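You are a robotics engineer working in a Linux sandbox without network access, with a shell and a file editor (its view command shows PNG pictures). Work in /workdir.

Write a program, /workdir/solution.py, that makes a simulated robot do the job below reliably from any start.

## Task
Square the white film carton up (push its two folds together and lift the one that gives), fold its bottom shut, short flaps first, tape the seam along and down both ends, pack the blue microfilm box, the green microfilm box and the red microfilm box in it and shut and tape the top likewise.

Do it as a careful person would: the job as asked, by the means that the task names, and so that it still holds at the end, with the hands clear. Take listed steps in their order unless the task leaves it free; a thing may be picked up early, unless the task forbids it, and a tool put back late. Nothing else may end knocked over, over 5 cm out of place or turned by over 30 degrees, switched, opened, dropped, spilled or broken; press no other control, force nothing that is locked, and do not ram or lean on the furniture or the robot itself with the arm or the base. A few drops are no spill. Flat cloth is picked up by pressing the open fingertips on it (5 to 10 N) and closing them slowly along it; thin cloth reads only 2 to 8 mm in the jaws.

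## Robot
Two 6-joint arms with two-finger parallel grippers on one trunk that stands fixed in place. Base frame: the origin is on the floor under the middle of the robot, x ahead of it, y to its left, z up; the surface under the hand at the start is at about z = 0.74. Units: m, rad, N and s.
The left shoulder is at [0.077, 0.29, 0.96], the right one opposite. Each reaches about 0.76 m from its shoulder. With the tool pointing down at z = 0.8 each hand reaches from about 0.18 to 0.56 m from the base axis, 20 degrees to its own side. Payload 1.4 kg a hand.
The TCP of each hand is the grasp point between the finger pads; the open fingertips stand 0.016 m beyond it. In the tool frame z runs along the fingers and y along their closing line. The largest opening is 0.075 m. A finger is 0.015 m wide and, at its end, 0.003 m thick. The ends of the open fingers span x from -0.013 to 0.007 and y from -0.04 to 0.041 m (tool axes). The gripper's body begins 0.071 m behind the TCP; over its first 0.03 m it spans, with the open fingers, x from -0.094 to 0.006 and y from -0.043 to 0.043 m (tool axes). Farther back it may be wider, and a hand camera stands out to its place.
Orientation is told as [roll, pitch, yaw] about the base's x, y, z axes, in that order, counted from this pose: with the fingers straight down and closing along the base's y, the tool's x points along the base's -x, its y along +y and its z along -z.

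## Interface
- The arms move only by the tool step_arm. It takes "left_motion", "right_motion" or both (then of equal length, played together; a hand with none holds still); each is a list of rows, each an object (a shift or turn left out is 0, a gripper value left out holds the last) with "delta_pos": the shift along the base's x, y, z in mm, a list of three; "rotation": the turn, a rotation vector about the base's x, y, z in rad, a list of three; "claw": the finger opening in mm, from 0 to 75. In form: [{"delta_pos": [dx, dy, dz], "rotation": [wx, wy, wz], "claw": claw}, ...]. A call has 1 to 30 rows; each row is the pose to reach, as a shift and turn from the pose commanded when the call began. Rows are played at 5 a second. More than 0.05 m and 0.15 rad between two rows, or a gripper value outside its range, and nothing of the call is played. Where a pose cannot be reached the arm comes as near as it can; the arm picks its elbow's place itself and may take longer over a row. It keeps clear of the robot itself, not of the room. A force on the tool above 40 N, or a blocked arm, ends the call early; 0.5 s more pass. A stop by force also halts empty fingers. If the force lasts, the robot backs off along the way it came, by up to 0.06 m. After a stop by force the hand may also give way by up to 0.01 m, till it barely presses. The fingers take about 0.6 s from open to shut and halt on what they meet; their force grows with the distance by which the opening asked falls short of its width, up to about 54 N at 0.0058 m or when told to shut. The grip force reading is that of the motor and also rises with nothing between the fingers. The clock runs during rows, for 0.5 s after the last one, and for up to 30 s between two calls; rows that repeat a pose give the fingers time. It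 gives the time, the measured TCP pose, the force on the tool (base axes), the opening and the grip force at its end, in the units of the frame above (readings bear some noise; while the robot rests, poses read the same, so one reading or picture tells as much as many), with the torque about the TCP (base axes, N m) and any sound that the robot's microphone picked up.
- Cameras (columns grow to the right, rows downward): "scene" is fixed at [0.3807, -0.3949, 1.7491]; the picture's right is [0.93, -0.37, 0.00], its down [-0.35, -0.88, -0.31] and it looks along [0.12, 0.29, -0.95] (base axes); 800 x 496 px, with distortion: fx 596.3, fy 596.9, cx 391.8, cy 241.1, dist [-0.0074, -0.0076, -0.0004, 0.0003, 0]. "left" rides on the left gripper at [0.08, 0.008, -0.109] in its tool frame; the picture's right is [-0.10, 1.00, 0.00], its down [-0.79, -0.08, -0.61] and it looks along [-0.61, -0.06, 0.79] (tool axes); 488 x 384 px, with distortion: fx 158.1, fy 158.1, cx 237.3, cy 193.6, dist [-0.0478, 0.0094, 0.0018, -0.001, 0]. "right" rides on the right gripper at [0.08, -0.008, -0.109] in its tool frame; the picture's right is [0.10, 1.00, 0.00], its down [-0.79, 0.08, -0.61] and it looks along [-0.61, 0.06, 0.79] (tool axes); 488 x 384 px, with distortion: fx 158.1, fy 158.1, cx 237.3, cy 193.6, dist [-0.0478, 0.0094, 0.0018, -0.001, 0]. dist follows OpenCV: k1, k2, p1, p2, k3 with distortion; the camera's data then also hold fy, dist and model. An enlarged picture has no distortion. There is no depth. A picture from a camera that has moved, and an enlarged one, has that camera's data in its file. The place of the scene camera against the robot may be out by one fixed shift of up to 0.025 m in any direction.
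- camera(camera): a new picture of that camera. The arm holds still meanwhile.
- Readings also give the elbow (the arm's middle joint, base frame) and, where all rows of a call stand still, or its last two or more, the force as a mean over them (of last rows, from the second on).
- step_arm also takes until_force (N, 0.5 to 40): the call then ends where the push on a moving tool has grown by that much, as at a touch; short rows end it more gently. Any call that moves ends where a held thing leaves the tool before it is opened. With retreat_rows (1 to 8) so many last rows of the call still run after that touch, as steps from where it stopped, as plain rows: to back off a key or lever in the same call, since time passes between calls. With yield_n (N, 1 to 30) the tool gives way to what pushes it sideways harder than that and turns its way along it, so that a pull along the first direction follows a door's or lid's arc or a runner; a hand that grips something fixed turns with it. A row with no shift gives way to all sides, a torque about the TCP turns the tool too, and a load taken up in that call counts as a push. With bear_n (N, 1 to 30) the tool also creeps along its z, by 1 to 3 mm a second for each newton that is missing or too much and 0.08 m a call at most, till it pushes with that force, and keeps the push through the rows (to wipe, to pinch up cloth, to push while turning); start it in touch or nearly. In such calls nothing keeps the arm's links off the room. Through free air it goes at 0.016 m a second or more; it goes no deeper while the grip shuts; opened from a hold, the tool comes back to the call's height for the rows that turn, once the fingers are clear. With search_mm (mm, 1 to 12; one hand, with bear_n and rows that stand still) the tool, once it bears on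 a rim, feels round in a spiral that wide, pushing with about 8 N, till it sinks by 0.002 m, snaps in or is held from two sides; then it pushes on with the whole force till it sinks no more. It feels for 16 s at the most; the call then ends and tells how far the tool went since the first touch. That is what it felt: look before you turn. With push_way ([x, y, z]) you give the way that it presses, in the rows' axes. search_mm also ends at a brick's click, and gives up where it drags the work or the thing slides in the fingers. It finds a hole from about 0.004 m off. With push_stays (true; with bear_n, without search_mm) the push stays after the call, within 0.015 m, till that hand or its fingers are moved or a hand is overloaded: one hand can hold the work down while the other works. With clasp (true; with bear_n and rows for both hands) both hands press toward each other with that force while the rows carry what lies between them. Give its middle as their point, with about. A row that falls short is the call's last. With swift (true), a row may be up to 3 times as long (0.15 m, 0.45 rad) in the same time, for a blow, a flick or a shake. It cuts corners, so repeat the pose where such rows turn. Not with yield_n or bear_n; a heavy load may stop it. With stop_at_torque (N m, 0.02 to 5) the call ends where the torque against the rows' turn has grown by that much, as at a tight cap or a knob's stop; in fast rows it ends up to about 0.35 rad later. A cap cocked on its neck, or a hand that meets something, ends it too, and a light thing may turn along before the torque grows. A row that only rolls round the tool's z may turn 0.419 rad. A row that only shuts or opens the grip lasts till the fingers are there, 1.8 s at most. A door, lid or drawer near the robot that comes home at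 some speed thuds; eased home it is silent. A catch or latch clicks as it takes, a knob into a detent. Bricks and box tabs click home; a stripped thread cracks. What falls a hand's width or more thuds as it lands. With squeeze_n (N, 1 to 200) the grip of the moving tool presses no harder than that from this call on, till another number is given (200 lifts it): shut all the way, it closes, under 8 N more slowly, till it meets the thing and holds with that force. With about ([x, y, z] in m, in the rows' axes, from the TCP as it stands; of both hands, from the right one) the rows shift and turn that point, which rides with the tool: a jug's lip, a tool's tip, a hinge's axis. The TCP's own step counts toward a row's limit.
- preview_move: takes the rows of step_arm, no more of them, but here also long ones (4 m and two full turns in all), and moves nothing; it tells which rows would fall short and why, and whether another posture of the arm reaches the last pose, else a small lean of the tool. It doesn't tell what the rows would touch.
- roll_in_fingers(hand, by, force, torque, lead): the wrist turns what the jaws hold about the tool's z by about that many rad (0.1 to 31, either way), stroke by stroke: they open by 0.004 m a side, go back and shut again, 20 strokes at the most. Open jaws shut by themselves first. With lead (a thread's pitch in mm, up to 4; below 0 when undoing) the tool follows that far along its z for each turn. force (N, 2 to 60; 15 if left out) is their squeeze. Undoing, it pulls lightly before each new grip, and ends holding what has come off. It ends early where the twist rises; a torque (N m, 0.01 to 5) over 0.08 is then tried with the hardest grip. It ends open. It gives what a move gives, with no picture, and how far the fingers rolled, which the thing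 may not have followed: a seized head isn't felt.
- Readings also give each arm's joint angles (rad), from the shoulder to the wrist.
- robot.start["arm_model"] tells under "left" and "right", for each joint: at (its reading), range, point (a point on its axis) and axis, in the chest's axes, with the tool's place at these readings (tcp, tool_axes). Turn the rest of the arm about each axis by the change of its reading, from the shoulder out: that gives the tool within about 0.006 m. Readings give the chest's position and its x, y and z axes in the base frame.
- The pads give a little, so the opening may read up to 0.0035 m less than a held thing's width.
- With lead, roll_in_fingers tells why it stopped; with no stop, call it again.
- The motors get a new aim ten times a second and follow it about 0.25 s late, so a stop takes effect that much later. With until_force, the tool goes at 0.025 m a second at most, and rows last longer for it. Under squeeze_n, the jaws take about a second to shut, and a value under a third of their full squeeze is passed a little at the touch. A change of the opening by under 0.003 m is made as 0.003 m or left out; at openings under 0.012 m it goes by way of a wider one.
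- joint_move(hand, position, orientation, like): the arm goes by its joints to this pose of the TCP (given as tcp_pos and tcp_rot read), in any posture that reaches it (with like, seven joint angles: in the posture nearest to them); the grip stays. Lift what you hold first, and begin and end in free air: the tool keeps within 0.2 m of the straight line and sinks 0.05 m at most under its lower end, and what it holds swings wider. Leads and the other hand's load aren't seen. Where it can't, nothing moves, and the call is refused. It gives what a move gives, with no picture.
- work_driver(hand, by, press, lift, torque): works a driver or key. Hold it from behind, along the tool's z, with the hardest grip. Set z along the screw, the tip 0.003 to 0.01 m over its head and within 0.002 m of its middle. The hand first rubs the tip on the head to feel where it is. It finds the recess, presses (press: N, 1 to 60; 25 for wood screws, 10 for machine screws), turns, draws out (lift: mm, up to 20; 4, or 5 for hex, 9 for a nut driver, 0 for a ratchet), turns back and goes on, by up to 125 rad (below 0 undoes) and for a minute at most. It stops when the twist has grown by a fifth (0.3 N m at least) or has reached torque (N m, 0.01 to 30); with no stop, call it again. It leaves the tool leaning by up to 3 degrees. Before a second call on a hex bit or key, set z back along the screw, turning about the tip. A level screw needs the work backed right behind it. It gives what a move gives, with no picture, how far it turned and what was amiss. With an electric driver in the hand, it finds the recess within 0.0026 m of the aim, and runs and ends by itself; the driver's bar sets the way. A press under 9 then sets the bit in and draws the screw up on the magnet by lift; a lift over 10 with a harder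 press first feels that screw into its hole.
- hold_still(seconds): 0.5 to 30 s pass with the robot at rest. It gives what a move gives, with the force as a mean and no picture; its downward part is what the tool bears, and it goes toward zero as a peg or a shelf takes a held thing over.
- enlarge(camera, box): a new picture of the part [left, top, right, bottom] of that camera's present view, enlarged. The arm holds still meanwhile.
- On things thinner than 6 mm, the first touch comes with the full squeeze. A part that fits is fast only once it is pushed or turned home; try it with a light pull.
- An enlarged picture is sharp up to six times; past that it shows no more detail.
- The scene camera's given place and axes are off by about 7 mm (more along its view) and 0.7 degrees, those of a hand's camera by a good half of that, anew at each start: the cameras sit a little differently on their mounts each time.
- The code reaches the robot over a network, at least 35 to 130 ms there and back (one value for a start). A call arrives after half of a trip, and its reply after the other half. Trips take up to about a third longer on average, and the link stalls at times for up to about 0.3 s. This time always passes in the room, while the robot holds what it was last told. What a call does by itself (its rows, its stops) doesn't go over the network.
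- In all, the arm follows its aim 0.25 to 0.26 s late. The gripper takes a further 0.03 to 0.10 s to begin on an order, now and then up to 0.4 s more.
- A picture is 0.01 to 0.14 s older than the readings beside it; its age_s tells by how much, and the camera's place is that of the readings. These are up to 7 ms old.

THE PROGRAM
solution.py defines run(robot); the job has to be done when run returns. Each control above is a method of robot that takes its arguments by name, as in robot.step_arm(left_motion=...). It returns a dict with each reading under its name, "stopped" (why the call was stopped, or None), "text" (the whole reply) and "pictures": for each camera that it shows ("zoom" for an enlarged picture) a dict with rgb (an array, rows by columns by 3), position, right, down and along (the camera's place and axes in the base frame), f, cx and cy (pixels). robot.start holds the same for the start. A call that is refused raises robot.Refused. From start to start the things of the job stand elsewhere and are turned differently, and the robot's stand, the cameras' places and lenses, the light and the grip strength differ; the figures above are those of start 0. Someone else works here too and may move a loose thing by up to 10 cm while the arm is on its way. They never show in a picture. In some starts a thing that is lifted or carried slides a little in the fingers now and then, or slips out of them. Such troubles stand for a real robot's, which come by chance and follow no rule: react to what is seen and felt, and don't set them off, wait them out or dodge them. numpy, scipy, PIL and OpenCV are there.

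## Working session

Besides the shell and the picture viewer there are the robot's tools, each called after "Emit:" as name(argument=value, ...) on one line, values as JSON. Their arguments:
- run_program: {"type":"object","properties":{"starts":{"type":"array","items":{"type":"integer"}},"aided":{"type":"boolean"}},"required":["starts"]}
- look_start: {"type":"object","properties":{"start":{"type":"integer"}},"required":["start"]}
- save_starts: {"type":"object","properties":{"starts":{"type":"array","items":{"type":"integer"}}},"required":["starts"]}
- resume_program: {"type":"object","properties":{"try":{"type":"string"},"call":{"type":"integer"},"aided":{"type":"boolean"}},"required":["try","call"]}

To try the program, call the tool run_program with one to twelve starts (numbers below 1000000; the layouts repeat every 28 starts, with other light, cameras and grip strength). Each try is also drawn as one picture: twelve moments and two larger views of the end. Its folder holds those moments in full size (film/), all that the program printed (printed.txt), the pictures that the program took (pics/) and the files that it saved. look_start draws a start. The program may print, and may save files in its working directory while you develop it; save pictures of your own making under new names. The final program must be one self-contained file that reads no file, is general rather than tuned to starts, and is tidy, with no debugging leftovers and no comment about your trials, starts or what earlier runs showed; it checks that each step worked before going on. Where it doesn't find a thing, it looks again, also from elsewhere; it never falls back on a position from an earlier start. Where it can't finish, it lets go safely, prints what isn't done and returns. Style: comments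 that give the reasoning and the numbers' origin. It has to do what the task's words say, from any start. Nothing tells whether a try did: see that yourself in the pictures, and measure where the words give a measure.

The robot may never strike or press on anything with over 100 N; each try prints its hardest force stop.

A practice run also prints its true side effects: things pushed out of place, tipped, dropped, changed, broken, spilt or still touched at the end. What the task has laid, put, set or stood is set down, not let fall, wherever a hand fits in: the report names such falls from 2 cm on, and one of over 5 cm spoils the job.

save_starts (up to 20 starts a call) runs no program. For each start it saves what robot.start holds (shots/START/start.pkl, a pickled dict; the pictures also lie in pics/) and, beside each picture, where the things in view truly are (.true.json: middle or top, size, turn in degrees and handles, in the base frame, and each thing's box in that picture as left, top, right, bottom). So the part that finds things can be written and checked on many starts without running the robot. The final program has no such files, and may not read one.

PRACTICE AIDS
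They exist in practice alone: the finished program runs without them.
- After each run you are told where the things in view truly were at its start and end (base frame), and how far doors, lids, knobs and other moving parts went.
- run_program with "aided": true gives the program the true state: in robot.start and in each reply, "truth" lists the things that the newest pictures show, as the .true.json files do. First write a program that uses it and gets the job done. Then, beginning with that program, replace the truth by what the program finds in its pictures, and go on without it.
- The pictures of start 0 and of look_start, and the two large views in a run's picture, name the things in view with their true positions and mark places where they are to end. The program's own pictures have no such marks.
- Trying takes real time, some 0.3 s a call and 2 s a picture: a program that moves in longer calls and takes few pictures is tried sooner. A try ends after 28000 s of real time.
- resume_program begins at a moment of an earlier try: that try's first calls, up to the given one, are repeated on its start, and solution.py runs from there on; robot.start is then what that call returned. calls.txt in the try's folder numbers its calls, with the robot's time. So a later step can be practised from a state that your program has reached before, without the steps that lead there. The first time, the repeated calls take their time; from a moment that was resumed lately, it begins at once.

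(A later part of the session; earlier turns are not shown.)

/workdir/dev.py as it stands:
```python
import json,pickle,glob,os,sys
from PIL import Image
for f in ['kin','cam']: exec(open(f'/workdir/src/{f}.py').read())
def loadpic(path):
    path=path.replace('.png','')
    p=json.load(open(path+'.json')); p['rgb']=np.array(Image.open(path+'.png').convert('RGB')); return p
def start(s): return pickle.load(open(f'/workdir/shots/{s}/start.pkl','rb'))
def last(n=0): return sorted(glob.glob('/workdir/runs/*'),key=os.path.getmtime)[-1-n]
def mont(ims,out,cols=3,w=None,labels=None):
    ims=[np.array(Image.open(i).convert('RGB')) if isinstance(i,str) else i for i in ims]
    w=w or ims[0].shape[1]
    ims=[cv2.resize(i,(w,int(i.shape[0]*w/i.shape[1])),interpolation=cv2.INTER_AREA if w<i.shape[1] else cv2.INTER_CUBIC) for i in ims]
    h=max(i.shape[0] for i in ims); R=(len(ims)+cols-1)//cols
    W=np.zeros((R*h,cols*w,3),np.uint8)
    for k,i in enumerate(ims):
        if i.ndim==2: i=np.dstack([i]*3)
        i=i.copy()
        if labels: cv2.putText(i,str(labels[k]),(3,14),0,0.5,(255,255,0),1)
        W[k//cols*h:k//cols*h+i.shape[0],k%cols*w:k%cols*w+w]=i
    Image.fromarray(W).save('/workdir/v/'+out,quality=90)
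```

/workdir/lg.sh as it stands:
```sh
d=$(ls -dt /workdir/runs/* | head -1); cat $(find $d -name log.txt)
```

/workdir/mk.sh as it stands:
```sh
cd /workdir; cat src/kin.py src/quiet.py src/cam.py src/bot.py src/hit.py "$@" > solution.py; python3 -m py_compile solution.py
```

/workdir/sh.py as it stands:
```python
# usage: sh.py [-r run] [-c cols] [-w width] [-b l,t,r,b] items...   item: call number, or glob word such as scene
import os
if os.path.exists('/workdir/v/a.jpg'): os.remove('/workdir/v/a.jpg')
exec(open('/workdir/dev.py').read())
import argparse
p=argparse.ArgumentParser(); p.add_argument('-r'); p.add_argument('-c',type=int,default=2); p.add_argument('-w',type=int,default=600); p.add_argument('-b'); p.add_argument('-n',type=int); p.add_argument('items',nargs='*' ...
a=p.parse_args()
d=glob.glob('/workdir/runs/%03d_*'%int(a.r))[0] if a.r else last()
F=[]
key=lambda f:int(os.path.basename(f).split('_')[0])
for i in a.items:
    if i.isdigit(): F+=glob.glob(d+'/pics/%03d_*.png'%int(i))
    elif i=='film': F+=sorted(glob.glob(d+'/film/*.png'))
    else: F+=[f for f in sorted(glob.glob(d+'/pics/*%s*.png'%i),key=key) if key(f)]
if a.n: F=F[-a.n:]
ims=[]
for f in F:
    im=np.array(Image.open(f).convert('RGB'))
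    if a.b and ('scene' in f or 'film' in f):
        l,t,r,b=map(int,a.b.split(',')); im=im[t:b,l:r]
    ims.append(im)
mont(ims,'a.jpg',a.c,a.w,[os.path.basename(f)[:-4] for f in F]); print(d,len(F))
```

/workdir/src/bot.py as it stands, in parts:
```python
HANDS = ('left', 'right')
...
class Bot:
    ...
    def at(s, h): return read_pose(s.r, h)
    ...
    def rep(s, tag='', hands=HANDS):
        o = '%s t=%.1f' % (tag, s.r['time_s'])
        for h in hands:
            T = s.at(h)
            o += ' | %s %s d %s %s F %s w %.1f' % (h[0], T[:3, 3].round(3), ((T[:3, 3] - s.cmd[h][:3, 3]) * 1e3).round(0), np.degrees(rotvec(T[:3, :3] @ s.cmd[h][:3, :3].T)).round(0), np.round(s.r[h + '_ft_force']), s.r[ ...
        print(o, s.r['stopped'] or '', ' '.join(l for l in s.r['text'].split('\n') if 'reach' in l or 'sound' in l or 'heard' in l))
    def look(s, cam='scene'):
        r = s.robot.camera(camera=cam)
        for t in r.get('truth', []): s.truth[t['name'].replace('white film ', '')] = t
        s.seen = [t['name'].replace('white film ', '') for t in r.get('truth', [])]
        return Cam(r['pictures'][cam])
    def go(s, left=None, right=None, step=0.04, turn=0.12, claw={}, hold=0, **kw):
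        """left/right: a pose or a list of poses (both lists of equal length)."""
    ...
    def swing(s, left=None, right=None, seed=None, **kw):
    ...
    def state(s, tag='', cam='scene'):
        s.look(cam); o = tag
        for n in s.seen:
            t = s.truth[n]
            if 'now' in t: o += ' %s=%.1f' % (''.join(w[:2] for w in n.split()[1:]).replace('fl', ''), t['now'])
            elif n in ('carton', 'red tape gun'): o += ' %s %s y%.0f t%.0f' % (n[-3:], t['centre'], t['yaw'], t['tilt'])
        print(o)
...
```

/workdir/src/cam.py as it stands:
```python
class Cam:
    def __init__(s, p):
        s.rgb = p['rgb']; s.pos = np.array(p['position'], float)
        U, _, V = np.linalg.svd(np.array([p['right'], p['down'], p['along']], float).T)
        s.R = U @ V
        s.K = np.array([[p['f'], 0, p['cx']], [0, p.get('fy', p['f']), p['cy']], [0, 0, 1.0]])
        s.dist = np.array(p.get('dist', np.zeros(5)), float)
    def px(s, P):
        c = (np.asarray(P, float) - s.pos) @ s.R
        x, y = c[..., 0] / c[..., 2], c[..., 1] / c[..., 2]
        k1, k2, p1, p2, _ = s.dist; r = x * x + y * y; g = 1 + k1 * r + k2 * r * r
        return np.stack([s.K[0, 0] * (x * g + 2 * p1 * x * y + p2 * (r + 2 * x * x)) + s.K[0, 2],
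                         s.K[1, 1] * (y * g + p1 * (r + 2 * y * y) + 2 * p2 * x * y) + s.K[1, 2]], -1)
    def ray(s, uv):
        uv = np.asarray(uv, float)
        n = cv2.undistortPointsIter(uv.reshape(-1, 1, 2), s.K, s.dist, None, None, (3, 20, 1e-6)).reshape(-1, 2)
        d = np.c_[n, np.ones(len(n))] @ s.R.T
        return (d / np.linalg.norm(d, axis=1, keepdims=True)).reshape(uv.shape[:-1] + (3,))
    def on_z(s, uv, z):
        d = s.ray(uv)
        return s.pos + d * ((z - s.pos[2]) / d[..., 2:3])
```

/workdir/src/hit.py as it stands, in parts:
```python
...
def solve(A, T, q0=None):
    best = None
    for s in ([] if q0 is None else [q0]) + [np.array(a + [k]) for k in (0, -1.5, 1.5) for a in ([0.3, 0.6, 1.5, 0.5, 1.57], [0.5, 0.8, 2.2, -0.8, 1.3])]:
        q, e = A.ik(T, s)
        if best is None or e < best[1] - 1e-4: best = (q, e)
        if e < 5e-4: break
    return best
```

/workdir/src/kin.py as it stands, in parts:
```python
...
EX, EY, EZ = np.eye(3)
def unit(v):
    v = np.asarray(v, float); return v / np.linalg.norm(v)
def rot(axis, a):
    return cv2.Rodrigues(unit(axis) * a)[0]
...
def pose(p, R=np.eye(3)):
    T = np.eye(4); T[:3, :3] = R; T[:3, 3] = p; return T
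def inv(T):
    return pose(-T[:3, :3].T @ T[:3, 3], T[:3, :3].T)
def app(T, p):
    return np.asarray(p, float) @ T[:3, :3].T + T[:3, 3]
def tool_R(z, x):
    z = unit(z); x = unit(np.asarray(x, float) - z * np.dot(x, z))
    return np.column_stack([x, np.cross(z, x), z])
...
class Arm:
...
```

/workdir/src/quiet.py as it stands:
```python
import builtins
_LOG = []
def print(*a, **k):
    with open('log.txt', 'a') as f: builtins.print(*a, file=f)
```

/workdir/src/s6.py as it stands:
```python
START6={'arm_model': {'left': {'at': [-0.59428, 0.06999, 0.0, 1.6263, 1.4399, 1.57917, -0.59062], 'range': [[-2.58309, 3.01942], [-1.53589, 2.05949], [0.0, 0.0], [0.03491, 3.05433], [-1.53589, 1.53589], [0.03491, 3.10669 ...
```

Emit:
resume_program(try="016_start6", call=77, aided=true)

```text
start 6: the program ran to its end; ended at 305 s after 55 calls; force stops 0; side effects: film carton back is still touched; picture: runs/018_start6/film.png
truly, at the start (base frame, m): white film carton middle [0.49, -0.115, 0.742], turned -90.0 degrees; blue microfilm box middle [0.371, 0.161, 0.789], turned 64.0 degrees; white film carton inside top [0.438, -0.115, 0.828], turned -90.0 degrees; green microfilm box middle [0.546, 0.168, 0.789], turned 91.0 degrees; red microfilm box middle [0.665, 0.073, 0.789], turned 20.0 degrees; white film carton left bottom flap middle [0.393, -0.08, 0.749], turned to 0.0 degrees (shut 90.0, open 0.0); white film carton front bottom flap middle [0.389, -0.115, 0.742], turned to 0.0 degrees (shut 90.0, open 0.0); white film carton back bottom flap middle [0.389, -0.285, 0.752], turned to 0.0 degrees (shut 90.0, open 0.0); white film carton left wall middle [0.49, -0.08, 0.749], turned to 2.0 degrees (shut 90.0, open 0.0); white film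 carton back wall middle [0.49, -0.285, 0.752], turned to 178.0 degrees (shut 90.0, open 0.0); white film carton left top flap middle [0.587, -0.08, 0.749], turned to 0.0 degrees (shut 90.0, open 0.0); white film carton front top flap middle [0.591, -0.115, 0.742], turned to 0.0 degrees (shut 90.0, open 0.0)
truly, at the end (base frame, m): white film carton middle [0.613, -0.067, 0.742], turned -64.0 degrees; blue microfilm box middle [0.371, 0.173, 0.789], turned 64.0 degrees; green microfilm box middle [0.545, 0.192, 0.789], turned 94.0 degrees; red microfilm box middle [0.663, 0.168, 0.76], turned -5.0 degrees; white film carton back bottom flap middle [0.494, -0.05, 0.892], turned to 13.5 degrees (shut 90.0, open 0.0); white film carton back wall middle [0.584, -0.007, 0.902], turned to 66.9 degrees (shut 90.0, open 0.0); white film carton left bottom flap middle [0.457, 0.032, 0.82], turned to -3.2 degrees (shut 90.0, open 0.0); white film carton left wall middle [0.546, 0.073, 0.821], turned to 113.1 degrees (shut 90.0, open 0.0); white film carton back top flap middle [0.676, 0.037, 0.902], turned to -1.0 degrees (shut 90.0, open 0.0); white film carton front bottom flap middle [0.522, -0.111, 0.743], turned to 1.0 degrees (shut 90.0, open 0.0); white film carton right bottom flap middle [0.563, -0.189, 0.822], turned to 0.0 degrees (shut 90.0, open 0.0); white film carton left top flap middle [0.634, 0.114, 0.821], turned to 1.1 degrees (shut 90.0, open 0.0); white film carton right wall middle [0.651, -0.147, 0.823], turned to 113.1 degrees (shut 90.0, open 0.0); white film carton front top flap middle [0.705, -0.024, 0.742], turned to 0.9 degrees (shut 90.0, open 0.0); white film carton right top flap middle [0.739, -0.105, 0.822], turned to 0.0 degrees (shut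 90.0, open 0.0); leaflet middle [0.899, -0.08, 0.873], turned -90.0 degrees
truly, parts that move: white film carton left bottom flap turns from 90 (shut) to 0 (open) degrees: 0 at the start, -12.2 to 1.3 on the way, -3.2 at the end; white film carton front bottom flap turns from 90 (shut) to 0 (open) degrees: 0 at the start, 0 to 1.1 on the way, 1 at the end; white film carton back bottom flap turns from 90 (shut) to 0 (open) degrees: 0 at the start, -0.7 to 31.4 on the way, 13.5 at the end; white film carton left wall turns from 90 (shut) to 0 (open) degrees: 2 at the start, 2 to 113.4 on the way, 113.1 at the end; white film carton back wall turns from 90 (shut) to 0 (open) degrees: 178 at the start, 59.1 to 178 on the way, 66.9 at the end; white film carton left top flap turns from 90 (shut) to 0 (open) degrees: 0 at the start, 0 to 1.2 on the way, 1.1 at the end; white film carton front top flap turns from 90 (shut) to 0 (open) degrees: 0 at the start, 0 to 1 on the way, 0.9 at the end; white film carton right bottom flap turns from 90 (shut) to 0 (open) degrees: -0 at the start, -0 to -0 on the way, 0 at the end
```

```bash
cd /workdir && sh lg.sh
```

```text
 t=173.3 | l [ 0.528 -0.008  0.932] d [ 8. -6. 16.] [-3. -3. -0.] F [ 1. -1.  5.] w 49.6 | r [ 0.495 -0.412  0.82 ] d [-0.  0. -0.] [ 0.  0. -0.] F [-1.  1.  0.] w 0.0  
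pin bab=-0.7 [0.516, -0.081, 0.742] -85.0 173.3 [-0.  0. -0.]
-20 [ 0.45   -0.0139  2.0161  0.7285  1.7214  1.9024] 0.0 [(0, 'bB', 1), (67, 'b', 11)]
45 [0.4637 0.055  2.335  0.217  1.7697 1.8929] 0.0 [(2, 'bB', 11), (18, 'rB', 204)]
90 [ 0.4299  0.2402  2.3392 -0.1064  1.7886  1.8378] 0.0 [(-7, 'rB', 281), (0, 'bB', 11)]
115 [ 0.4131  0.313   2.3171 -0.2642  1.8033  1.8016] 0.0 [(-7, 'rB', 281), (0, 'bB', 11)]
130 [ 0.4049  0.338   2.2998 -0.3363  1.8111  1.781 ] 0.0 [(-7, 'rB', 281), (-2, 'bB', 79)]
 t=180.9 | l [ 0.529 -0.008  0.932] d [ 8. -6. 16.] [-3. -4. -0.] F [ 1. -2.  5.] w 49.6 | r [ 0.39  -0.122  0.956] d [-1. -0. -1.] [0. 0. 0.] F [3. 1. 2.] w 0.0  
bent 45 10 bab=31.4 [0.525, -0.079, 0.742] -82.0 193.6 [3. 7. 6.]
   off bab=16.1 [0.525, -0.079, 0.742] -82.0 195.8 [ 0. -1. -2.]
bent 90 0 bab=27.0 [0.59, -0.079, 0.744] -71.0 199.1 [ 7.  8. 10.]
   off bab=15.4 [0.588, -0.077, 0.742] -70.0 201.8 [-0. -1. -2.]
bent 90 15 bab=15.1 lew=112.7 [0.588, -0.077, 0.742] -70.0 220.0 [-1. -1. -2.]
   off bab=15.1 lew=112.7 [0.588, -0.077, 0.742] -70.0 222.7 [-0. -1. -2.]
bent 110 15 bab=15.0 lew=112.8 [0.592, -0.076, 0.742] -69.0 241.3 [-2. -2. -4.]
   off bab=15.0 lew=112.9 [0.592, -0.076, 0.742] -69.0 244.0 [ 0. -1. -3.]
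bent 130 3 bab=13.6 lew=113.4 [0.611, -0.068, 0.742] -65.0 250.6 [-4. -2. -5.]
   off bab=13.5 lew=113.0 [0.611, -0.068, 0.742] -65.0 253.3 [-1. -1. -2.]
bent 130 15 bab=13.5 lew=113.2 [0.613, -0.067, 0.742] -64.0 271.6 [-3. -2. -4.]
   off bab=13.5 lew=113.1 [0.613, -0.067, 0.742] -64.0 274.2 [-1. -0. -2.]
30 s later bab=13.5 lew=113.1 [0.613, -0.067, 0.742] -64.0 305.0 [-0. -0. -2.]
```

```bash
cd /workdir && ls runs/018_start6/pics | tr '\n' ' ' | tail -c 700; python3 sh.py -c 3 -w 488 -b 330,90,730,400 88 89 92 93 95 96
```

```text
png 118_scene.json 118_scene.png 119_right.json 119_right.png 121_scene.json 121_scene.png 122_right.json 122_right.png 124_scene.json 124_scene.png 125_right.json 125_right.png 129_scene.json 129_scene.png 130_right.json 130_right.png 132_scene.json 132_scene.png 133_right.json 133_right.png 137_scene.json 137_scene.png 138_right.json 138_right.png 140_scene.json 140_scene.png 141_right.json 141_right.png 144_scene.json 144_scene.png 145_right.json 145_right.png 147_scene.json 147_scene.png 148_right.json 148_right.png 152_scene.json 152_scene.png 153_right.json 153_right.png 155_scene.json 155_scene.png 156_right.json 156_right.png 159_scene.json 159_scene.png 160_right.json 160_right.png Traceback (most recent call last):
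  File "/workdir/sh.py", line 22, in <module>
    mont(ims,'a.jpg',a.c,a.w,[os.path.basename(f)[:-4] for f in F]); print(d,len(F))
    ~~~~^^^^^^^^^^^^^^^^^^^^^^^^^^^^^^^^^^^^^^^^^^^^^^^^^^^^^^^^^^^
  File "<string>", line 13, in mont
ValueError: max() iterable argument is empty
```

View /workdir/v/a.jpg

```text
The path /workdir/v/a.jpg does not exist. Please provide a valid path.
```

```bash
cd /workdir && ls runs/018_start6/pics | grep png | head -60 | tail -26 | tr '\n' ' '; python3 sh.py -c 2 -w 600 -b 330,90,730,400 114 115 118 119
```

```text
115_scene.png 116_right.png 118_scene.png 119_right.png 121_scene.png 122_right.png 124_scene.png 125_right.png 129_scene.png 130_right.png 132_scene.png 133_right.png 137_scene.png 138_right.png 140_scene.png 141_right.png 144_scene.png 145_right.png 147_scene.png 148_right.png 152_scene.png 153_right.png 155_scene.png 156_right.png 159_scene.png 160_right.png /workdir/runs/018_start6 3
```

View /workdir/v/a.jpg

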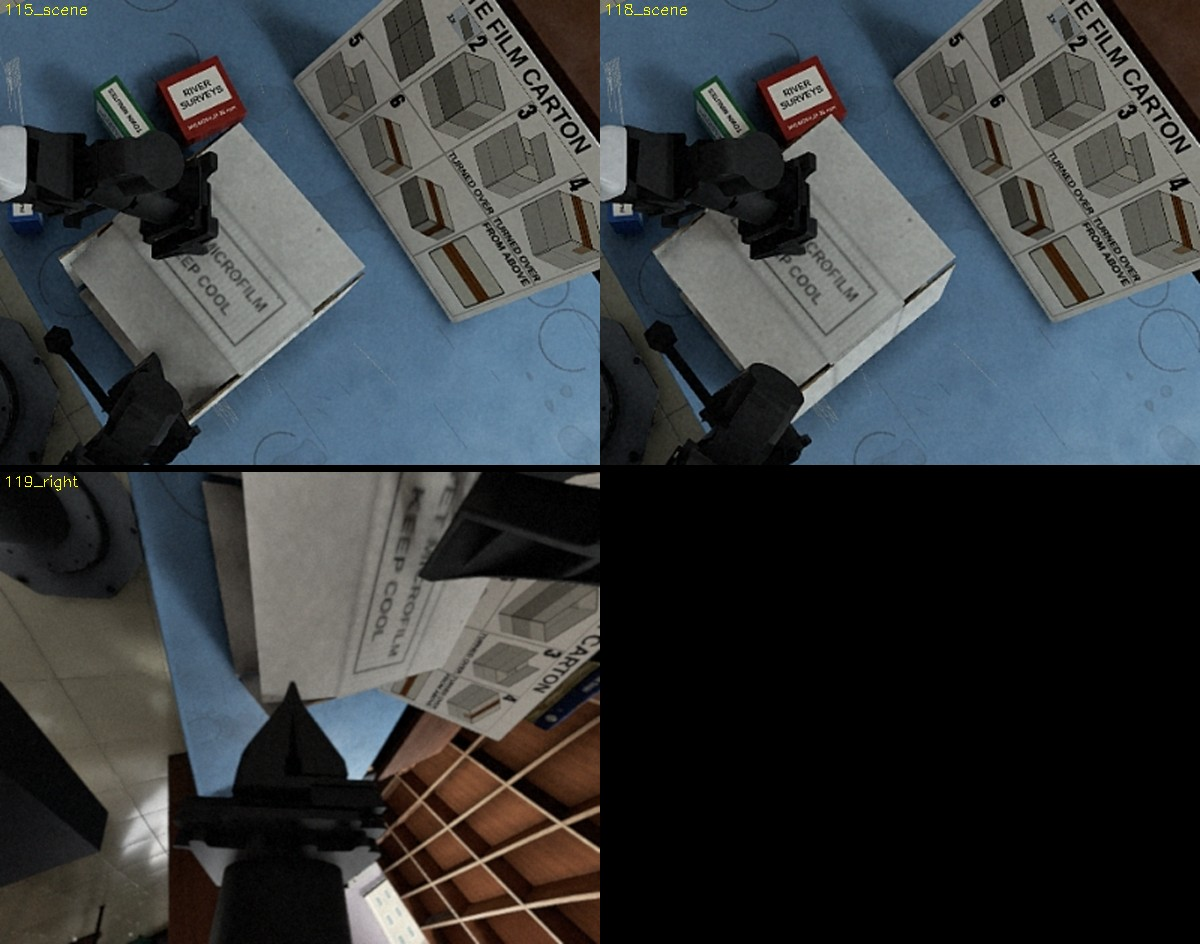

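```bash
cd /workdir && cat >> dev.py <<'EOF'
exec(open('/workdir/src/hit.py').read())
def tip_pose(p, R, tip=(0, 0, 0.016)):
    return pose(np.asarray(p, float) - R @ np.array(tip), R)
S6=start(6); A={h:Arm(S6,h) for h in ('left','right')}
def margin(h,q): return float(np.degrees(np.minimum(q-A[h].lo,A[h].hi-q).min()))
EOF
cat > t2.py <<'EOF'
exec(open('dev.py').read())
for beta in (55,65,75):
  for x in (0.38,0.45,0.52,0.6):
   for yy,zz in ((-0.12,0.92),(-0.22,0.92),(-0.02,0.92)):
    o=''; q=None
    for p in range(-60,211,15):
        b=np.radians(beta); a=np.radians(p); d=EX*np.cos(a)-EZ*np.sin(a)
        z=EY*np.sin(b)+d*np.cos(b)
        T=tip_pose([x,yy,zz],tool_R(z,d))
        q,e=solve(A['right'],T,q)
        o+='#' if e<1e-3 and margin('right',q)>3 else '.'
    print(beta,x,yy,o[:4],o[4:10],o[10:16],o[16:])
EOF
python3 t2.py
```

```text
55 0.38 -0.12 .... .##### ###... ...
55 0.38 -0.22 .... .##### ##.... ...
55 0.38 -0.02 .... .##### ####.. ...
55 0.45 -0.12 .... .##### ##.... ...
55 0.45 -0.22 .... .##### #..... ...
55 0.45 -0.02 .... .##### ###... ...
55 0.52 -0.12 .... .##### #..... ...
55 0.52 -0.22 .... .##### #..... ...
55 0.52 -0.02 .... ###### ##.... ...
55 0.6 -0.12 .... ###### ...... ...
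55 0.6 -0.22 .... ###### ...... ...
55 0.6 -0.02 .... ###### ...... ...
65 0.38 -0.12 .... .##### ###... ...
65 0.38 -0.22 .... ...... ...... ...
65 0.38 -0.02 .... .##### #####. ...
65 0.45 -0.12 .... .##### ##.... ...
65 0.45 -0.22 .... .#.... #..... ...
65 0.45 -0.02 .... .##### ####.. ...
65 0.52 -0.12 .... .##### #..... ...
65 0.52 -0.22 .... ###### ...... ...
65 0.52 -0.02 .... ###### ##.... ...
65 0.6 -0.12 .... ###### ...... ...
65 0.6 -0.22 .... #####. ...... ...
65 0.6 -0.02 ...# ###### ...... ...
75 0.38 -0.12 .... .##### ###... ...
75 0.38 -0.22 .... ...... ...... ...
75 0.38 -0.02 .... ..#### #####. ...
75 0.45 -0.12 .... .##### ###... ...
75 0.45 -0.22 .... ...... ...... ...
75 0.45 -0.02 .... .##### #####. ...
75 0.52 -0.12 .... ###### ##.... ...
75 0.52 -0.22 .... ...... ...... ...
75 0.52 -0.02 .... ###### ####.. ...
75 0.6 -0.12 .... ###### ...... ...
75 0.6 -0.22 .... ...... ...... ...
75 0.6 -0.02 ...# ###### #..... ...
```

```bash
cd /workdir && cat > e9.py <<'EOF'
def clasp_pose(C, side, at, pitch0, gapw, beta=np.radians(58)):
    """hand pose in carton frame C; d: lean direction (carton frame)"""
    inw = -side * EX
    z = inw * np.sin(beta) + pitch0 * np.cos(beta)
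    return C @ tip_pose(side * EX * (0.1235 + gapw) + at, tool_R(z, pitch0), (-0.005, 0, 0.016))
def run(robot):
    b=Bot(robot,START6)
    T=b.cmd['left'].copy(); T[2,3]+=0.04; T[0,3]-=0.02; b.go(left=T); b.cmd['left']=b.at('left'); b.cmd['right']=b.at('right')
    b.look(); t=b.truth['carton']; y=np.radians(t['yaw']); c=np.array(t['centre']); c[2]=0.74
    u=np.array([np.cos(y),np.sin(y),0]); v=np.cross(EZ,u)
    C=pose(c+EZ*0.0885,np.column_stack([u,v,EZ]))
    p0=np.radians(10); d=EY*np.cos(p0)-EZ*np.sin(p0); at=EZ*0.048
    H=lambda C,g: dict(left=clasp_pose(C,-1,at,d,g),right=clasp_pose(C,1,at,d,g))
    up=lambda T,z: pose(T[:3,3]+EZ*z,T[:3,:3])
    b.go(left=pose([0.29,0.0,0.85],b.cmd['left'][:3,:3]),right=up(b.cmd['right'],0.12)); b.swing(left=pose([0.3,0.15,1.0],tool_R([0.45,-0.45,-0.77],[-1,0.6,0])))
    b.swing(**{h:up(T,0.09) for h,T in H(C,0.04).items()},claw={'left':50,'right':50})
    b.go(**H(C,0.03)); b.rep(); b.go(**H(C,0.0),step=0.01); b.rep(); b.state()
    b.go(**H(C,-0.012),step=0.004); b.rep(); b.state()
    def Ct(f):
        a=f*np.pi/2; R=rot(EZ,-np.pi/2+(y+np.pi/2)*(1-f))@rot(EX,-a)
        p=c+(np.array([0.45,-0.05,0.74])-c)*f
        return pose(p+EZ*(0.143*np.sin(a)+0.0885*np.cos(a)+0.02),R)
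    b.go(**H(Ct(0),-0.012),step=0.01); b.rep(); b.state()
    for f0,f1 in ((0,0.5),(0.5,1)):
        L=[H(Ct(f),-0.012) for f in np.linspace(f0,f1,10)[1:]]
        b.go(left=[x['left'] for x in L],right=[x['right'] for x in L]); b.rep(); b.state()
    b.go(**H(up(Ct(1),-0.021),-0.012),step=0.005); b.rep(); b.state()
    b.go(**H(up(Ct(1),-0.021),0.03),step=0.01); b.rep(); b.state()
EOF
sh mk.sh src/s6.py e9.py
```

```text
(no output)
```

Emit:
resume_program(try="016_start6", call=77, aided=true)

```text
start 6: the program ran to its end; ended at 189 s after 20 calls; force stops 0; side effects: film carton back is still touched; picture: runs/019_start6/film.png
truly, at the start (base frame, m): white film carton middle [0.49, -0.115, 0.742], turned -90.0 degrees; blue microfilm box middle [0.371, 0.161, 0.789], turned 64.0 degrees; white film carton inside top [0.438, -0.115, 0.828], turned -90.0 degrees; green microfilm box middle [0.546, 0.168, 0.789], turned 91.0 degrees; red microfilm box middle [0.665, 0.073, 0.789], turned 20.0 degrees; white film carton left bottom flap middle [0.393, -0.08, 0.749], turned to 0.0 degrees (shut 90.0, open 0.0); white film carton front bottom flap middle [0.389, -0.115, 0.742], turned to 0.0 degrees (shut 90.0, open 0.0); white film carton back bottom flap middle [0.389, -0.285, 0.752], turned to 0.0 degrees (shut 90.0, open 0.0); white film carton left wall middle [0.49, -0.08, 0.749], turned to 2.0 degrees (shut 90.0, open 0.0); white film carton back wall middle [0.49, -0.285, 0.752], turned to 178.0 degrees (shut 90.0, open 0.0); white film carton left top flap middle [0.587, -0.08, 0.749], turned to 0.0 degrees (shut 90.0, open 0.0); white film carton front top flap middle [0.591, -0.115, 0.742], turned to 0.0 degrees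 (shut 90.0, open 0.0)
truly, at the end (base frame, m): white film carton middle [0.477, -0.062, 0.742], turned -81.0 degrees; blue microfilm box middle [0.371, 0.173, 0.789], turned 64.0 degrees; white film carton inside top [0.425, -0.07, 0.828], turned -81.0 degrees; green microfilm box middle [0.545, 0.192, 0.789], turned 94.0 degrees; red microfilm box middle [0.662, 0.168, 0.76], turned -5.0 degrees; white film carton back wall middle [0.496, -0.182, 0.865], turned to 135.5 degrees (shut 90.0, open 0.0); white film carton right wall middle [0.505, -0.242, 0.802], turned to 44.5 degrees (shut 90.0, open 0.0); white film carton back bottom flap middle [0.395, -0.197, 0.865], turned to -0.2 degrees (shut 90.0, open 0.0); white film carton back top flap middle [0.596, -0.166, 0.865], turned to -0.7 degrees (shut 90.0, open 0.0); white film carton right bottom flap middle [0.409, -0.256, 0.802], turned to 0.5 degrees (shut 90.0, open 0.0); white film carton right top flap middle [0.601, -0.227, 0.802], turned to -0.0 degrees (shut 90.0, open 0.0); white film carton left wall middle [0.468, -0.002, 0.805], turned to 44.5 degrees (shut 90.0, open 0.0); white film carton left top flap middle [0.564, 0.012, 0.804], turned to 1.1 degrees (shut 90.0, open 0.0); white film carton left bottom flap middle [0.371, -0.018, 0.804], turned to 1.3 degrees (shut 90.0, open 0.0); white film carton front bottom flap middle [0.377, -0.078, 0.742], turned to 0.8 degrees (shut 90.0, open 0.0); white film carton front top flap middle [0.577, -0.047, 0.742], turned to 0.9 degrees (shut 90.0, open 0.0)
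truly, parts that move: white film carton left bottom flap turns from 90 (shut) to 0 (open) degrees: 0 at the start, 0 to 1.3 on the way, 1.3 at the end; white film carton front bottom flap turns from 90 (shut) to 0 (open) degrees: 0 at the start, 0 to 0.9 on the way, 0.8 at the end; white film carton back bottom flap turns from 90 (shut) to 0 (open) degrees: 0 at the start, -0.7 to 0 on the way, -0.2 at the end; white film carton left wall turns from 90 (shut) to 0 (open) degrees: 2 at the start, 2 to 93.3 on the way, 44.5 at the end; white film carton back wall turns from 90 (shut) to 0 (open) degrees: 178 at the start, 86.7 to 178 on the way, 135.5 at the end; white film carton left top flap turns from 90 (shut) to 0 (open) degrees: 0 at the start, 0 to 1.2 on the way, 1.1 at the end; white film carton front top flap turns from 90 (shut) to 0 (open) degrees: 0 at the start, 0 to 1 on the way, 0.9 at the end; white film carton right bottom flap turns from 90 (shut) to 0 (open) degrees: -0 at the start, -0 to 0.5 on the way, 0.5 at the end
```

```bash
cd /workdir && sh lg.sh; python3 sh.py -c 3 -w 400 -b 330,90,730,400 -n 6 scene
```

```text
 t=176.5 | l [0.494 0.086 0.877] d [-3. -1. -0.] [ 0.  0. -0.] F [-2. -0.  2.] w 49.6 | r [ 0.526 -0.252  0.875] d [-1. -1. -2.] [ 0. -0. -0.] F [-2. -1.  4.] w 50.5  
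 t=177.7 | l [0.497 0.057 0.879] d [-2. -1.  1.] [ 0.  0. -0.] F [-1.  0.  2.] w 49.6 | r [ 0.524 -0.221  0.876] d [-0. -1. -2.] [ 0. -1. -0.] F [ 0.  0. -1.] w 50.5  
 ton [0.516, -0.081, 0.742] y-85 t0 riwa=90.4 lewa=90.4 lebo=1.3 ribo=-0.0 rito=-0.0 leto=1.2 bawa=89.6 babo=-0.7 bato=-1.2 frbo=0.0 frto=0.1
 t=179.1 | l [0.503 0.053 0.878] d [3. 7. 1.] [ 1. -0.  2.] F [-3.  6.  3.] w 49.6 | r [ 0.53  -0.218  0.875] d [  7. -10.  -3.] [-1. -1. -3.] F [-2. -6.  4.] w 50.5  
 ton [0.524, -0.08, 0.742] y-85 t0 riwa=89.6 lewa=89.6 ribo=-0.0 lebo=1.3 rito=-0.0 leto=1.2 bawa=90.4 babo=-0.7 bato=-1.2 frbo=0.0 frto=0.1
 t=180.2 | l [0.504 0.053 0.892] d [ 3.  7. -6.] [1. 1. 2.] F [ 2.  3. -2.] w 49.6 | r [ 0.53  -0.218  0.892] d [ 7. -9. -6.] [-1. -0. -3.] F [ 3. -5. -4.] w 50.5  
 ton [0.522, -0.079, 0.756] y-85 t1 riwa=88.2 lewa=88.2 ribo=-0.0 lebo=1.3 rito=-0.0 leto=1.2 bawa=91.8 babo=-0.7 bato=-1.2 frbo=0.0 frto=0.1 gun [0.474, -0.551, 0.769] y10 t0
 t=182.8 | l [0.507 0.062 0.962] d [-2. -1.  0.] [ 0.  0. -1.] F [-5.  0. -0.] w 49.6 | r [ 0.519 -0.192  0.96 ] d [-1. -1. -1.] [ 0. -0.  0.] F [-6.  1. -0.] w 50.5  
 ton [0.477, -0.062, 0.742] y-81 t0 riwa=87.6 bawa=92.4 lewa=87.6 leto=1.2 bato=-0.7 rito=-0.0 ribo=0.5 babo=-0.2 lebo=1.3 frto=1.0 frbo=0.9
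 t=185.4 | l [0.497 0.076 0.908] d [-2. -1.  1.] [-0.  0. -0.] F [-1.  0. -0.] w 49.6 | r [ 0.499 -0.176  0.908] d [0. 1. 1.] [ 1. -1. -0.] F [-6.  1.  0.] w 50.5  
 ton [0.477, -0.062, 0.742] y-81 t0 bawa=123.2 bato=-0.7 riwa=56.8 babo=-0.2 lewa=56.8 leto=1.2 rito=-0.0 ribo=0.5 lebo=1.3 frto=1.0 frbo=0.9
 t=187.1 | l [0.497 0.076 0.887] d [-2. -1.  1.] [-0.  0. -0.] F [ 1. -0.  0.] w 49.6 | r [ 0.499 -0.176  0.887] d [0. 1. 1.] [ 1. -1. -0.] F [ 0. -1.  2.] w 50.5  
 ton [0.477, -0.062, 0.742] y-81 t0 bawa=134.5 bato=-0.7 riwa=45.5 babo=-0.2 lewa=45.5 leto=1.1 rito=-0.0 ribo=0.5 lebo=1.3 frto=1.0 frbo=0.8 gun [0.474, -0.551, 0.769] y10 t0
 t=189.0 | l [0.497 0.119 0.886] d [-2. -1. -0.] [-0.  0. -0.] F [-6. -1.  0.] w 49.6 | r [ 0.499 -0.22   0.886] d [ 0. -0. -0.] [ 0. -1. -0.] F [-9.  2. -0.] w 50.5  
 ton [0.477, -0.062, 0.742] y-81 t0 bawa=135.5 riwa=44.5 babo=-0.2 bato=-0.7 ribo=0.5 rito=-0.0 lewa=44.5 leto=1.1 lebo=1.3 frbo=0.8 frto=0.9
/workdir/runs/019_start6 6
```

View /workdir/v/a.jpg

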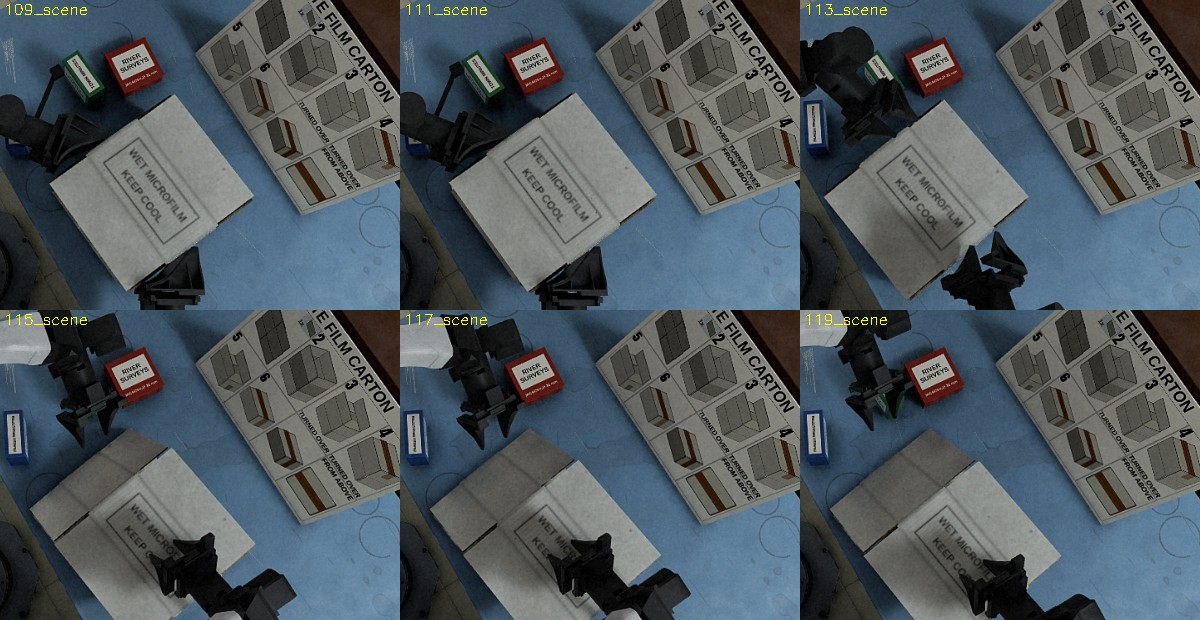

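```bash
cd /workdir && python3 - <<'EOF'
s=open('e9.py').read()
s=s.replace('-0.012','-0.026').replace('at=EZ*0.048','at=EZ*0.04').replace('((0,0.5),(0.5,1))','((0,0.2),(0.2,0.4),(0.4,0.7),(0.7,1))').replace('np.linspace(f0,f1,10)','np.linspace(f0,f1,8)')
open('e9.py','w').write(s)
s=open('src/bot.py').read()
s=s.replace("""            if 'now' in t: o +=""","""            if 'now' in t and (abs(t['now']) < 2.5 or n.split()[1:] in (['back', 'wall'], ['right', 'wall'])): continue
            if 'now' in t: o +=""")
open('src/bot.py','w').write(s)
EOF
sh mk.sh src/s6.py e9.py
```

```text
(no output)
```

Emit:
resume_program(try="016_start6", call=77, aided=true)

```text
start 6: the program ran to its end; ended at 193 s after 24 calls; force stops 0; side effects: film carton back is still touched; picture: runs/020_start6/film.png
truly, at the start (base frame, m): white film carton middle [0.49, -0.115, 0.742], turned -90.0 degrees; blue microfilm box middle [0.371, 0.161, 0.789], turned 64.0 degrees; white film carton inside top [0.438, -0.115, 0.828], turned -90.0 degrees; green microfilm box middle [0.546, 0.168, 0.789], turned 91.0 degrees; red microfilm box middle [0.665, 0.073, 0.789], turned 20.0 degrees; white film carton left bottom flap middle [0.393, -0.08, 0.749], turned to 0.0 degrees (shut 90.0, open 0.0); white film carton front bottom flap middle [0.389, -0.115, 0.742], turned to 0.0 degrees (shut 90.0, open 0.0); white film carton back bottom flap middle [0.389, -0.285, 0.752], turned to 0.0 degrees (shut 90.0, open 0.0); white film carton left wall middle [0.49, -0.08, 0.749], turned to 2.0 degrees (shut 90.0, open 0.0); white film carton back wall middle [0.49, -0.285, 0.752], turned to 178.0 degrees (shut 90.0, open 0.0); white film carton left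 top flap middle [0.587, -0.08, 0.749], turned to 0.0 degrees (shut 90.0, open 0.0); white film carton front top flap middle [0.591, -0.115, 0.742], turned to 0.0 degrees (shut 90.0, open 0.0)
truly, at the end (base frame, m): white film carton middle [0.511, -0.025, 0.742], turned -89.0 degrees; blue microfilm box middle [0.371, 0.173, 0.789], turned 64.0 degrees; white film carton inside top [0.459, -0.026, 0.828], turned -89.0 degrees; green microfilm box middle [0.545, 0.192, 0.789], turned 94.0 degrees; red microfilm box middle [0.662, 0.168, 0.76], turned -5.0 degrees; white film carton back wall middle [0.514, -0.146, 0.864], turned to 135.9 degrees (shut 90.0, open 0.0); white film carton right wall middle [0.515, -0.207, 0.802], turned to 44.1 degrees (shut 90.0, open 0.0); white film carton back bottom flap middle [0.413, -0.148, 0.864], turned to -0.5 degrees (shut 90.0, open 0.0); white film carton right bottom flap middle [0.418, -0.208, 0.802], turned to 1.3 degrees (shut 90.0, open 0.0); white film carton left wall middle [0.51, 0.036, 0.804], turned to 44.1 degrees (shut 90.0, open 0.0); white film carton left bottom flap middle [0.413, 0.033, 0.804], turned to 1.3 degrees (shut 90.0, open 0.0); white film carton back top flap middle [0.615, -0.144, 0.865], turned to -0.8 degrees (shut 90.0, open 0.0); white film carton right top flap middle [0.613, -0.205, 0.801], turned to -0.0 degrees (shut 90.0, open 0.0); white film carton left top flap middle [0.608, 0.037, 0.804], turned to 1.1 degrees (shut 90.0, open 0.0); white film carton front bottom flap middle [0.41, -0.027, 0.742], turned to 0.0 degrees (shut 90.0, open 0.0); white film carton front top flap middle [0.613, -0.022, 0.742], turned to 0.8 degrees (shut 90.0, open 0.0)
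truly, parts that move: white film carton left bottom flap turns from 90 (shut) to 0 (open) degrees: 0 at the start, 0 to 1.3 on the way, 1.3 at the end; white film carton front bottom flap turns from 90 (shut) to 0 (open) degrees: 0 at the start, 0 to 0 on the way, 0 at the end; white film carton back bottom flap turns from 90 (shut) to 0 (open) degrees: 0 at the start, -0.7 to 0 on the way, -0.5 at the end; white film carton left wall turns from 90 (shut) to 0 (open) degrees: 2 at the start, 2 to 93.3 on the way, 44.1 at the end; white film carton back wall turns from 90 (shut) to 0 (open) degrees: 178 at the start, 86.7 to 178 on the way, 135.9 at the end; white film carton left top flap turns from 90 (shut) to 0 (open) degrees: 0 at the start, 0 to 1.2 on the way, 1.1 at the end; white film carton front top flap turns from 90 (shut) to 0 (open) degrees: 0 at the start, 0 to 2.1 on the way, 0.8 at the end; white film carton right bottom flap turns from 90 (shut) to 0 (open) degrees: -0 at the start, -0 to 1.9 on the way, 1.3 at the end
```

```bash
cd /workdir && sh lg.sh; python3 sh.py -c 3 -w 400 -b 330,90,730,400 -n 6 scene
```

```text
 t=176.2 | l [0.494 0.087 0.869] d [-3. -1.  0.] [ 1.  1. -1.] F [-0. -0.  2.] w 49.6 | r [ 0.525 -0.252  0.867] d [-1. -2. -2.] [ 0. -0. -0.] F [-3. -1.  5.] w 50.5  
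 t=177.5 | l [0.498 0.058 0.871] d [-2. -0.  2.] [ 1.  0. -1.] F [-1.  0.  2.] w 49.6 | r [ 0.524 -0.221  0.868] d [-0. -1. -2.] [ 0. -0. -0.] F [ 0. -0.  1.] w 50.5  
 ton [0.516, -0.081, 0.742] y-85 t0 lewa=90.6
 t=179.7 | l [0.512 0.052 0.871] d [10. 20.  2.] [ 1. -0.  6.] F [-2. 12.  4.] w 49.3 | r [ 0.535 -0.215  0.867] d [ 14. -20.  -2.] [-1. -1. -7.] F [  0. -12.   2.] w 50.2  
 ton [0.534, -0.08, 0.742] y-86 t0 lewa=89.9
 t=180.8 | l [0.512 0.052 0.882] d [10. 20. -7.] [2. 1. 6.] F [ 2.  9. -4.] w 49.6 | r [ 0.535 -0.215  0.881] d [ 13. -20.  -8.] [-1.  0. -7.] F [  2. -10.  -4.] w 50.2  
 ton [0.53, -0.079, 0.753] y-86 t2 lewa=88.3 gun [0.474, -0.551, 0.769] y10 t0
 t=182.9 | l [0.512 0.06  0.916] d [  8.  21. -13.] [4. 1. 6.] F [-1.  8. -4.] w 49.6 | r [ 0.531 -0.207  0.922] d [ 12. -19.  -6.] [-3. -1. -6.] F [ 2. -8. -5.] w 50.2  
 ton [0.488, -0.075, 0.79] y-86 t19 lewa=86.4 gun [0.474, -0.551, 0.769] y10 t0
 t=185.1 | l [0.502 0.045 0.951] d [-2. -1.  0.] [ 0.  0. -0.] F [-3.  0. -2.] w 49.6 | r [ 0.516 -0.184  0.948] d [-0. -3. -3.] [-1. -0. -1.] F [ 2. -0. -2.] w 50.5  
 ton [0.511, -0.025, 0.742] y-89 t0 gun [0.474, -0.551, 0.769] y10 t0
 t=187.2 | l [0.499 0.055 0.95 ] d [-2. -0.  0.] [ 0.  0. -1.] F [-6.  1. -1.] w 49.6 | r [ 0.507 -0.173  0.948] d [-0. -1. -1.] [-0. -0. -0.] F [-2. -1. -2.] w 50.5  
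 ton [0.511, -0.025, 0.742] y-89 t0 lewa=80.5 gun [0.474, -0.551, 0.769] y10 t0
 t=189.4 | l [0.489 0.064 0.908] d [-2.  0.  1.] [-0.  0. -1.] F [-9.  0. -0.] w 49.6 | r [ 0.491 -0.164  0.907] d [ 1. -0. -0.] [ 0. -1.  0.] F [-9.  1. -0.] w 50.5  
 ton [0.511, -0.025, 0.742] y-89 t0 lewa=56.1 gun [0.474, -0.551, 0.769] y10 t0
 t=191.1 | l [0.489 0.063 0.887] d [-1. -1.  0.] [-0.  0. -1.] F [-5. -0.  1.] w 49.6 | r [ 0.491 -0.163  0.887] d [0. 0. 1.] [ 0. -1.  0.] F [ 0. -1.  1.] w 50.5  
 ton [0.511, -0.025, 0.742] y-89 t0 lewa=45.3
 t=193.1 | l [0.489 0.12  0.886] d [-2. -0. -0.] [-0.  0. -1.] F [-7. -0.  1.] w 49.6 | r [ 0.491 -0.219  0.885] d [ 0.  1. -1.] [ 0. -0. -0.] F [-9.  3.  1.] w 50.5  
 ton [0.511, -0.025, 0.742] y-89 t0 lewa=44.1
/workdir/runs/020_start6 6
```

View /workdir/v/a.jpg

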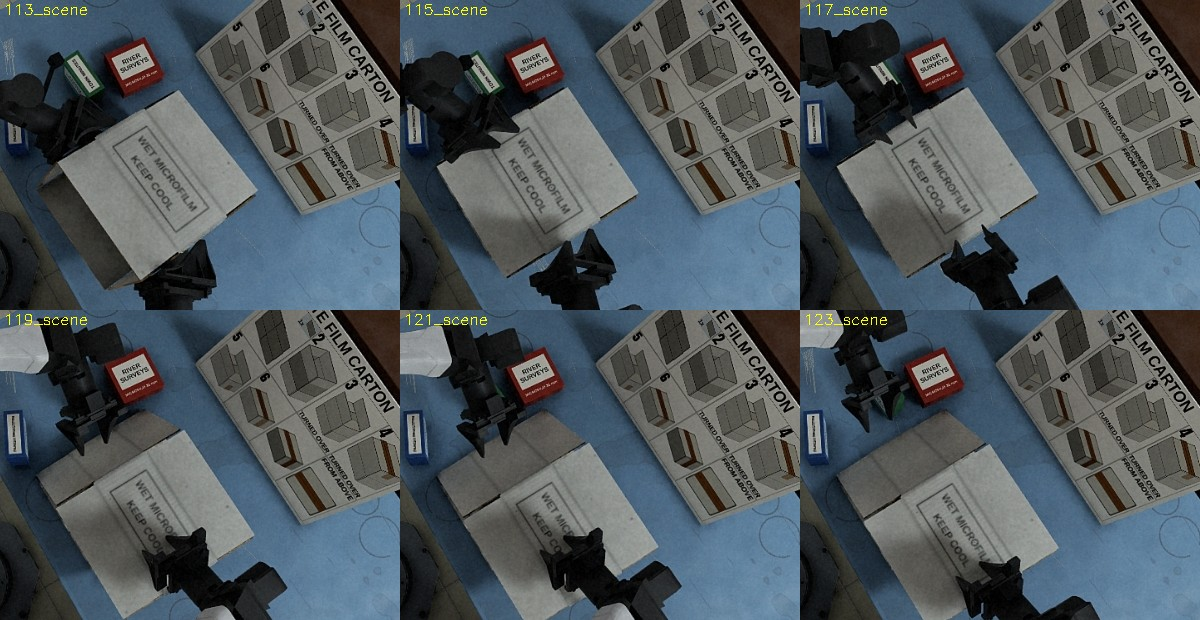

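```bash
cd /workdir && python3 - <<'EOF'
s=open('e9.py').read()
i=s.index("    b.go(**H(Ct(0),-0.026)")
s=s[:i]+'''    def S(tag):
        b.look(); t=b.truth['carton']; k=b.truth['carton back wall']
        f=np.array(t['centre']); w=np.array(k['centre'])-f; m=f+w/2
        y=np.radians(t['yaw']); uu=np.array([np.cos(y),np.sin(y),0]); w=unit(w-uu*(w@uu)); M=pose(m,np.column_stack([uu,np.cross(w,uu),w]))
        print(tag,b.r['time_s'],t['tilt'],[(app(inv(M)@b.at(h),[-0.005,0,0.016])*1e3).round() for h in HANDS],[((b.at(h)-b.cmd[h])[:3,3]*1e3).round() for h in HANDS])
    S('down')
    b.go(**H(up(Ct(0),0.02),-0.026),step=0.01); S('up')
    for k in range(3): b.r=robot.hold_still(seconds=3); S('hold')
    for f in np.arange(0.05,0.51,0.05):
        b.go(**H(up(Ct(f),0.02),-0.026)); S('%.2f'%f); b.look('left'); b.look('right')
'''
open('e10.py','w').write(s)
EOF
sh mk.sh src/s6.py e10.py
```

```text
(no output)
```

Emit:
resume_program(try="016_start6", call=77, aided=true)

```text
start 6: the program ran to its end; ended at 205 s after 59 calls; force stops 0; side effects: none; picture: runs/021_start6/film.png
truly, at the start (base frame, m): white film carton middle [0.49, -0.115, 0.742], turned -90.0 degrees; blue microfilm box middle [0.371, 0.161, 0.789], turned 64.0 degrees; white film carton inside top [0.438, -0.115, 0.828], turned -90.0 degrees; green microfilm box middle [0.546, 0.168, 0.789], turned 91.0 degrees; red microfilm box middle [0.665, 0.073, 0.789], turned 20.0 degrees; white film carton left bottom flap middle [0.393, -0.08, 0.749], turned to 0.0 degrees (shut 90.0, open 0.0); white film carton front bottom flap middle [0.389, -0.115, 0.742], turned to 0.0 degrees (shut 90.0, open 0.0); white film carton back bottom flap middle [0.389, -0.285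, 0.752], turned to 0.0 degrees (shut 90.0, open 0.0); white film carton left wall middle [0.49, -0.08, 0.749], turned to 2.0 degrees (shut 90.0, open 0.0); white film carton back wall middle [0.49, -0.285, 0.752], turned to 178.0 degrees (shut 90.0, open 0.0); white film carton left top flap middle [0.587, -0.08, 0.749], turned to 0.0 degrees (shut 90.0, open 0.0); white film carton front top flap middle [0.591, -0.115, 0.742], turned to 0.0 degrees (shut 90.0, open 0.0)
truly, at the end (base frame, m): blue microfilm box middle [0.371, 0.173, 0.789], turned 64.0 degrees; green microfilm box middle [0.545, 0.192, 0.789], turned 94.0 degrees; red microfilm box middle [0.662, 0.168, 0.76], turned -5.0 degrees; white film carton back wall middle [0.511, -0.052, 0.913], turned to 99.7 degrees (shut 90.0, open 0.0); white film carton right wall middle [0.525, -0.159, 0.827], turned to 80.3 degrees (shut 90.0, open 0.0); white film carton left wall middle [0.493, 0.082, 0.828], turned to 80.3 degrees (shut 90.0, open 0.0); white film carton back bottom flap middle [0.411, -0.066, 0.913], turned to -0.3 degrees (shut 90.0, open 0.0); white film carton back top flap middle [0.612, -0.039, 0.914], turned to -0.8 degrees (shut 90.0, open 0.0); white film carton right bottom flap middle [0.428, -0.171, 0.827], turned to 1.4 degrees (shut 90.0, open 0.0); white film carton left bottom flap middle [0.397, 0.069, 0.828], turned to 1.2 degrees (shut 90.0, open 0.0); white film carton left top flap middle [0.59, 0.095, 0.828], turned to 0.6 degrees (shut 90.0, open 0.0); white film carton right top flap middle [0.622, -0.146, 0.827], turned to -0.0 degrees (shut 90.0, open 0.0); white film carton front bottom flap middle [0.407, -0.037, 0.743], turned to 1.1 degrees (shut 90.0, open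 0.0); white film carton front top flap middle [0.608, -0.011, 0.742], turned to 1.0 degrees (shut 90.0, open 0.0); red tape gun middle [0.474, -0.551, 0.769], turned 10.0 degrees; leaflet middle [0.899, -0.08, 0.873], turned -90.0 degrees
truly, parts that move: white film carton left bottom flap turns from 90 (shut) to 0 (open) degrees: 0 at the start, 0 to 1.3 on the way, 1.2 at the end; white film carton front bottom flap turns from 90 (shut) to 0 (open) degrees: 0 at the start, 0 to 1.5 on the way, 1.1 at the end; white film carton back bottom flap turns from 90 (shut) to 0 (open) degrees: 0 at the start, -0.7 to 0 on the way, -0.3 at the end; white film carton left wall turns from 90 (shut) to 0 (open) degrees: 2 at the start, 2 to 93.3 on the way, 80.3 at the end; white film carton back wall turns from 90 (shut) to 0 (open) degrees: 178 at the start, 86.7 to 178 on the way, 99.7 at the end; white film carton left top flap turns from 90 (shut) to 0 (open) degrees: 0 at the start, 0 to 1.2 on the way, 0.6 at the end; white film carton front top flap turns from 90 (shut) to 0 (open) degrees: 0 at the start, 0 to 4.5 on the way, 1 at the end; white film carton right bottom flap turns from 90 (shut) to 0 (open) degrees: -0 at the start, -0 to 3.9 on the way, 1.4 at the end
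```

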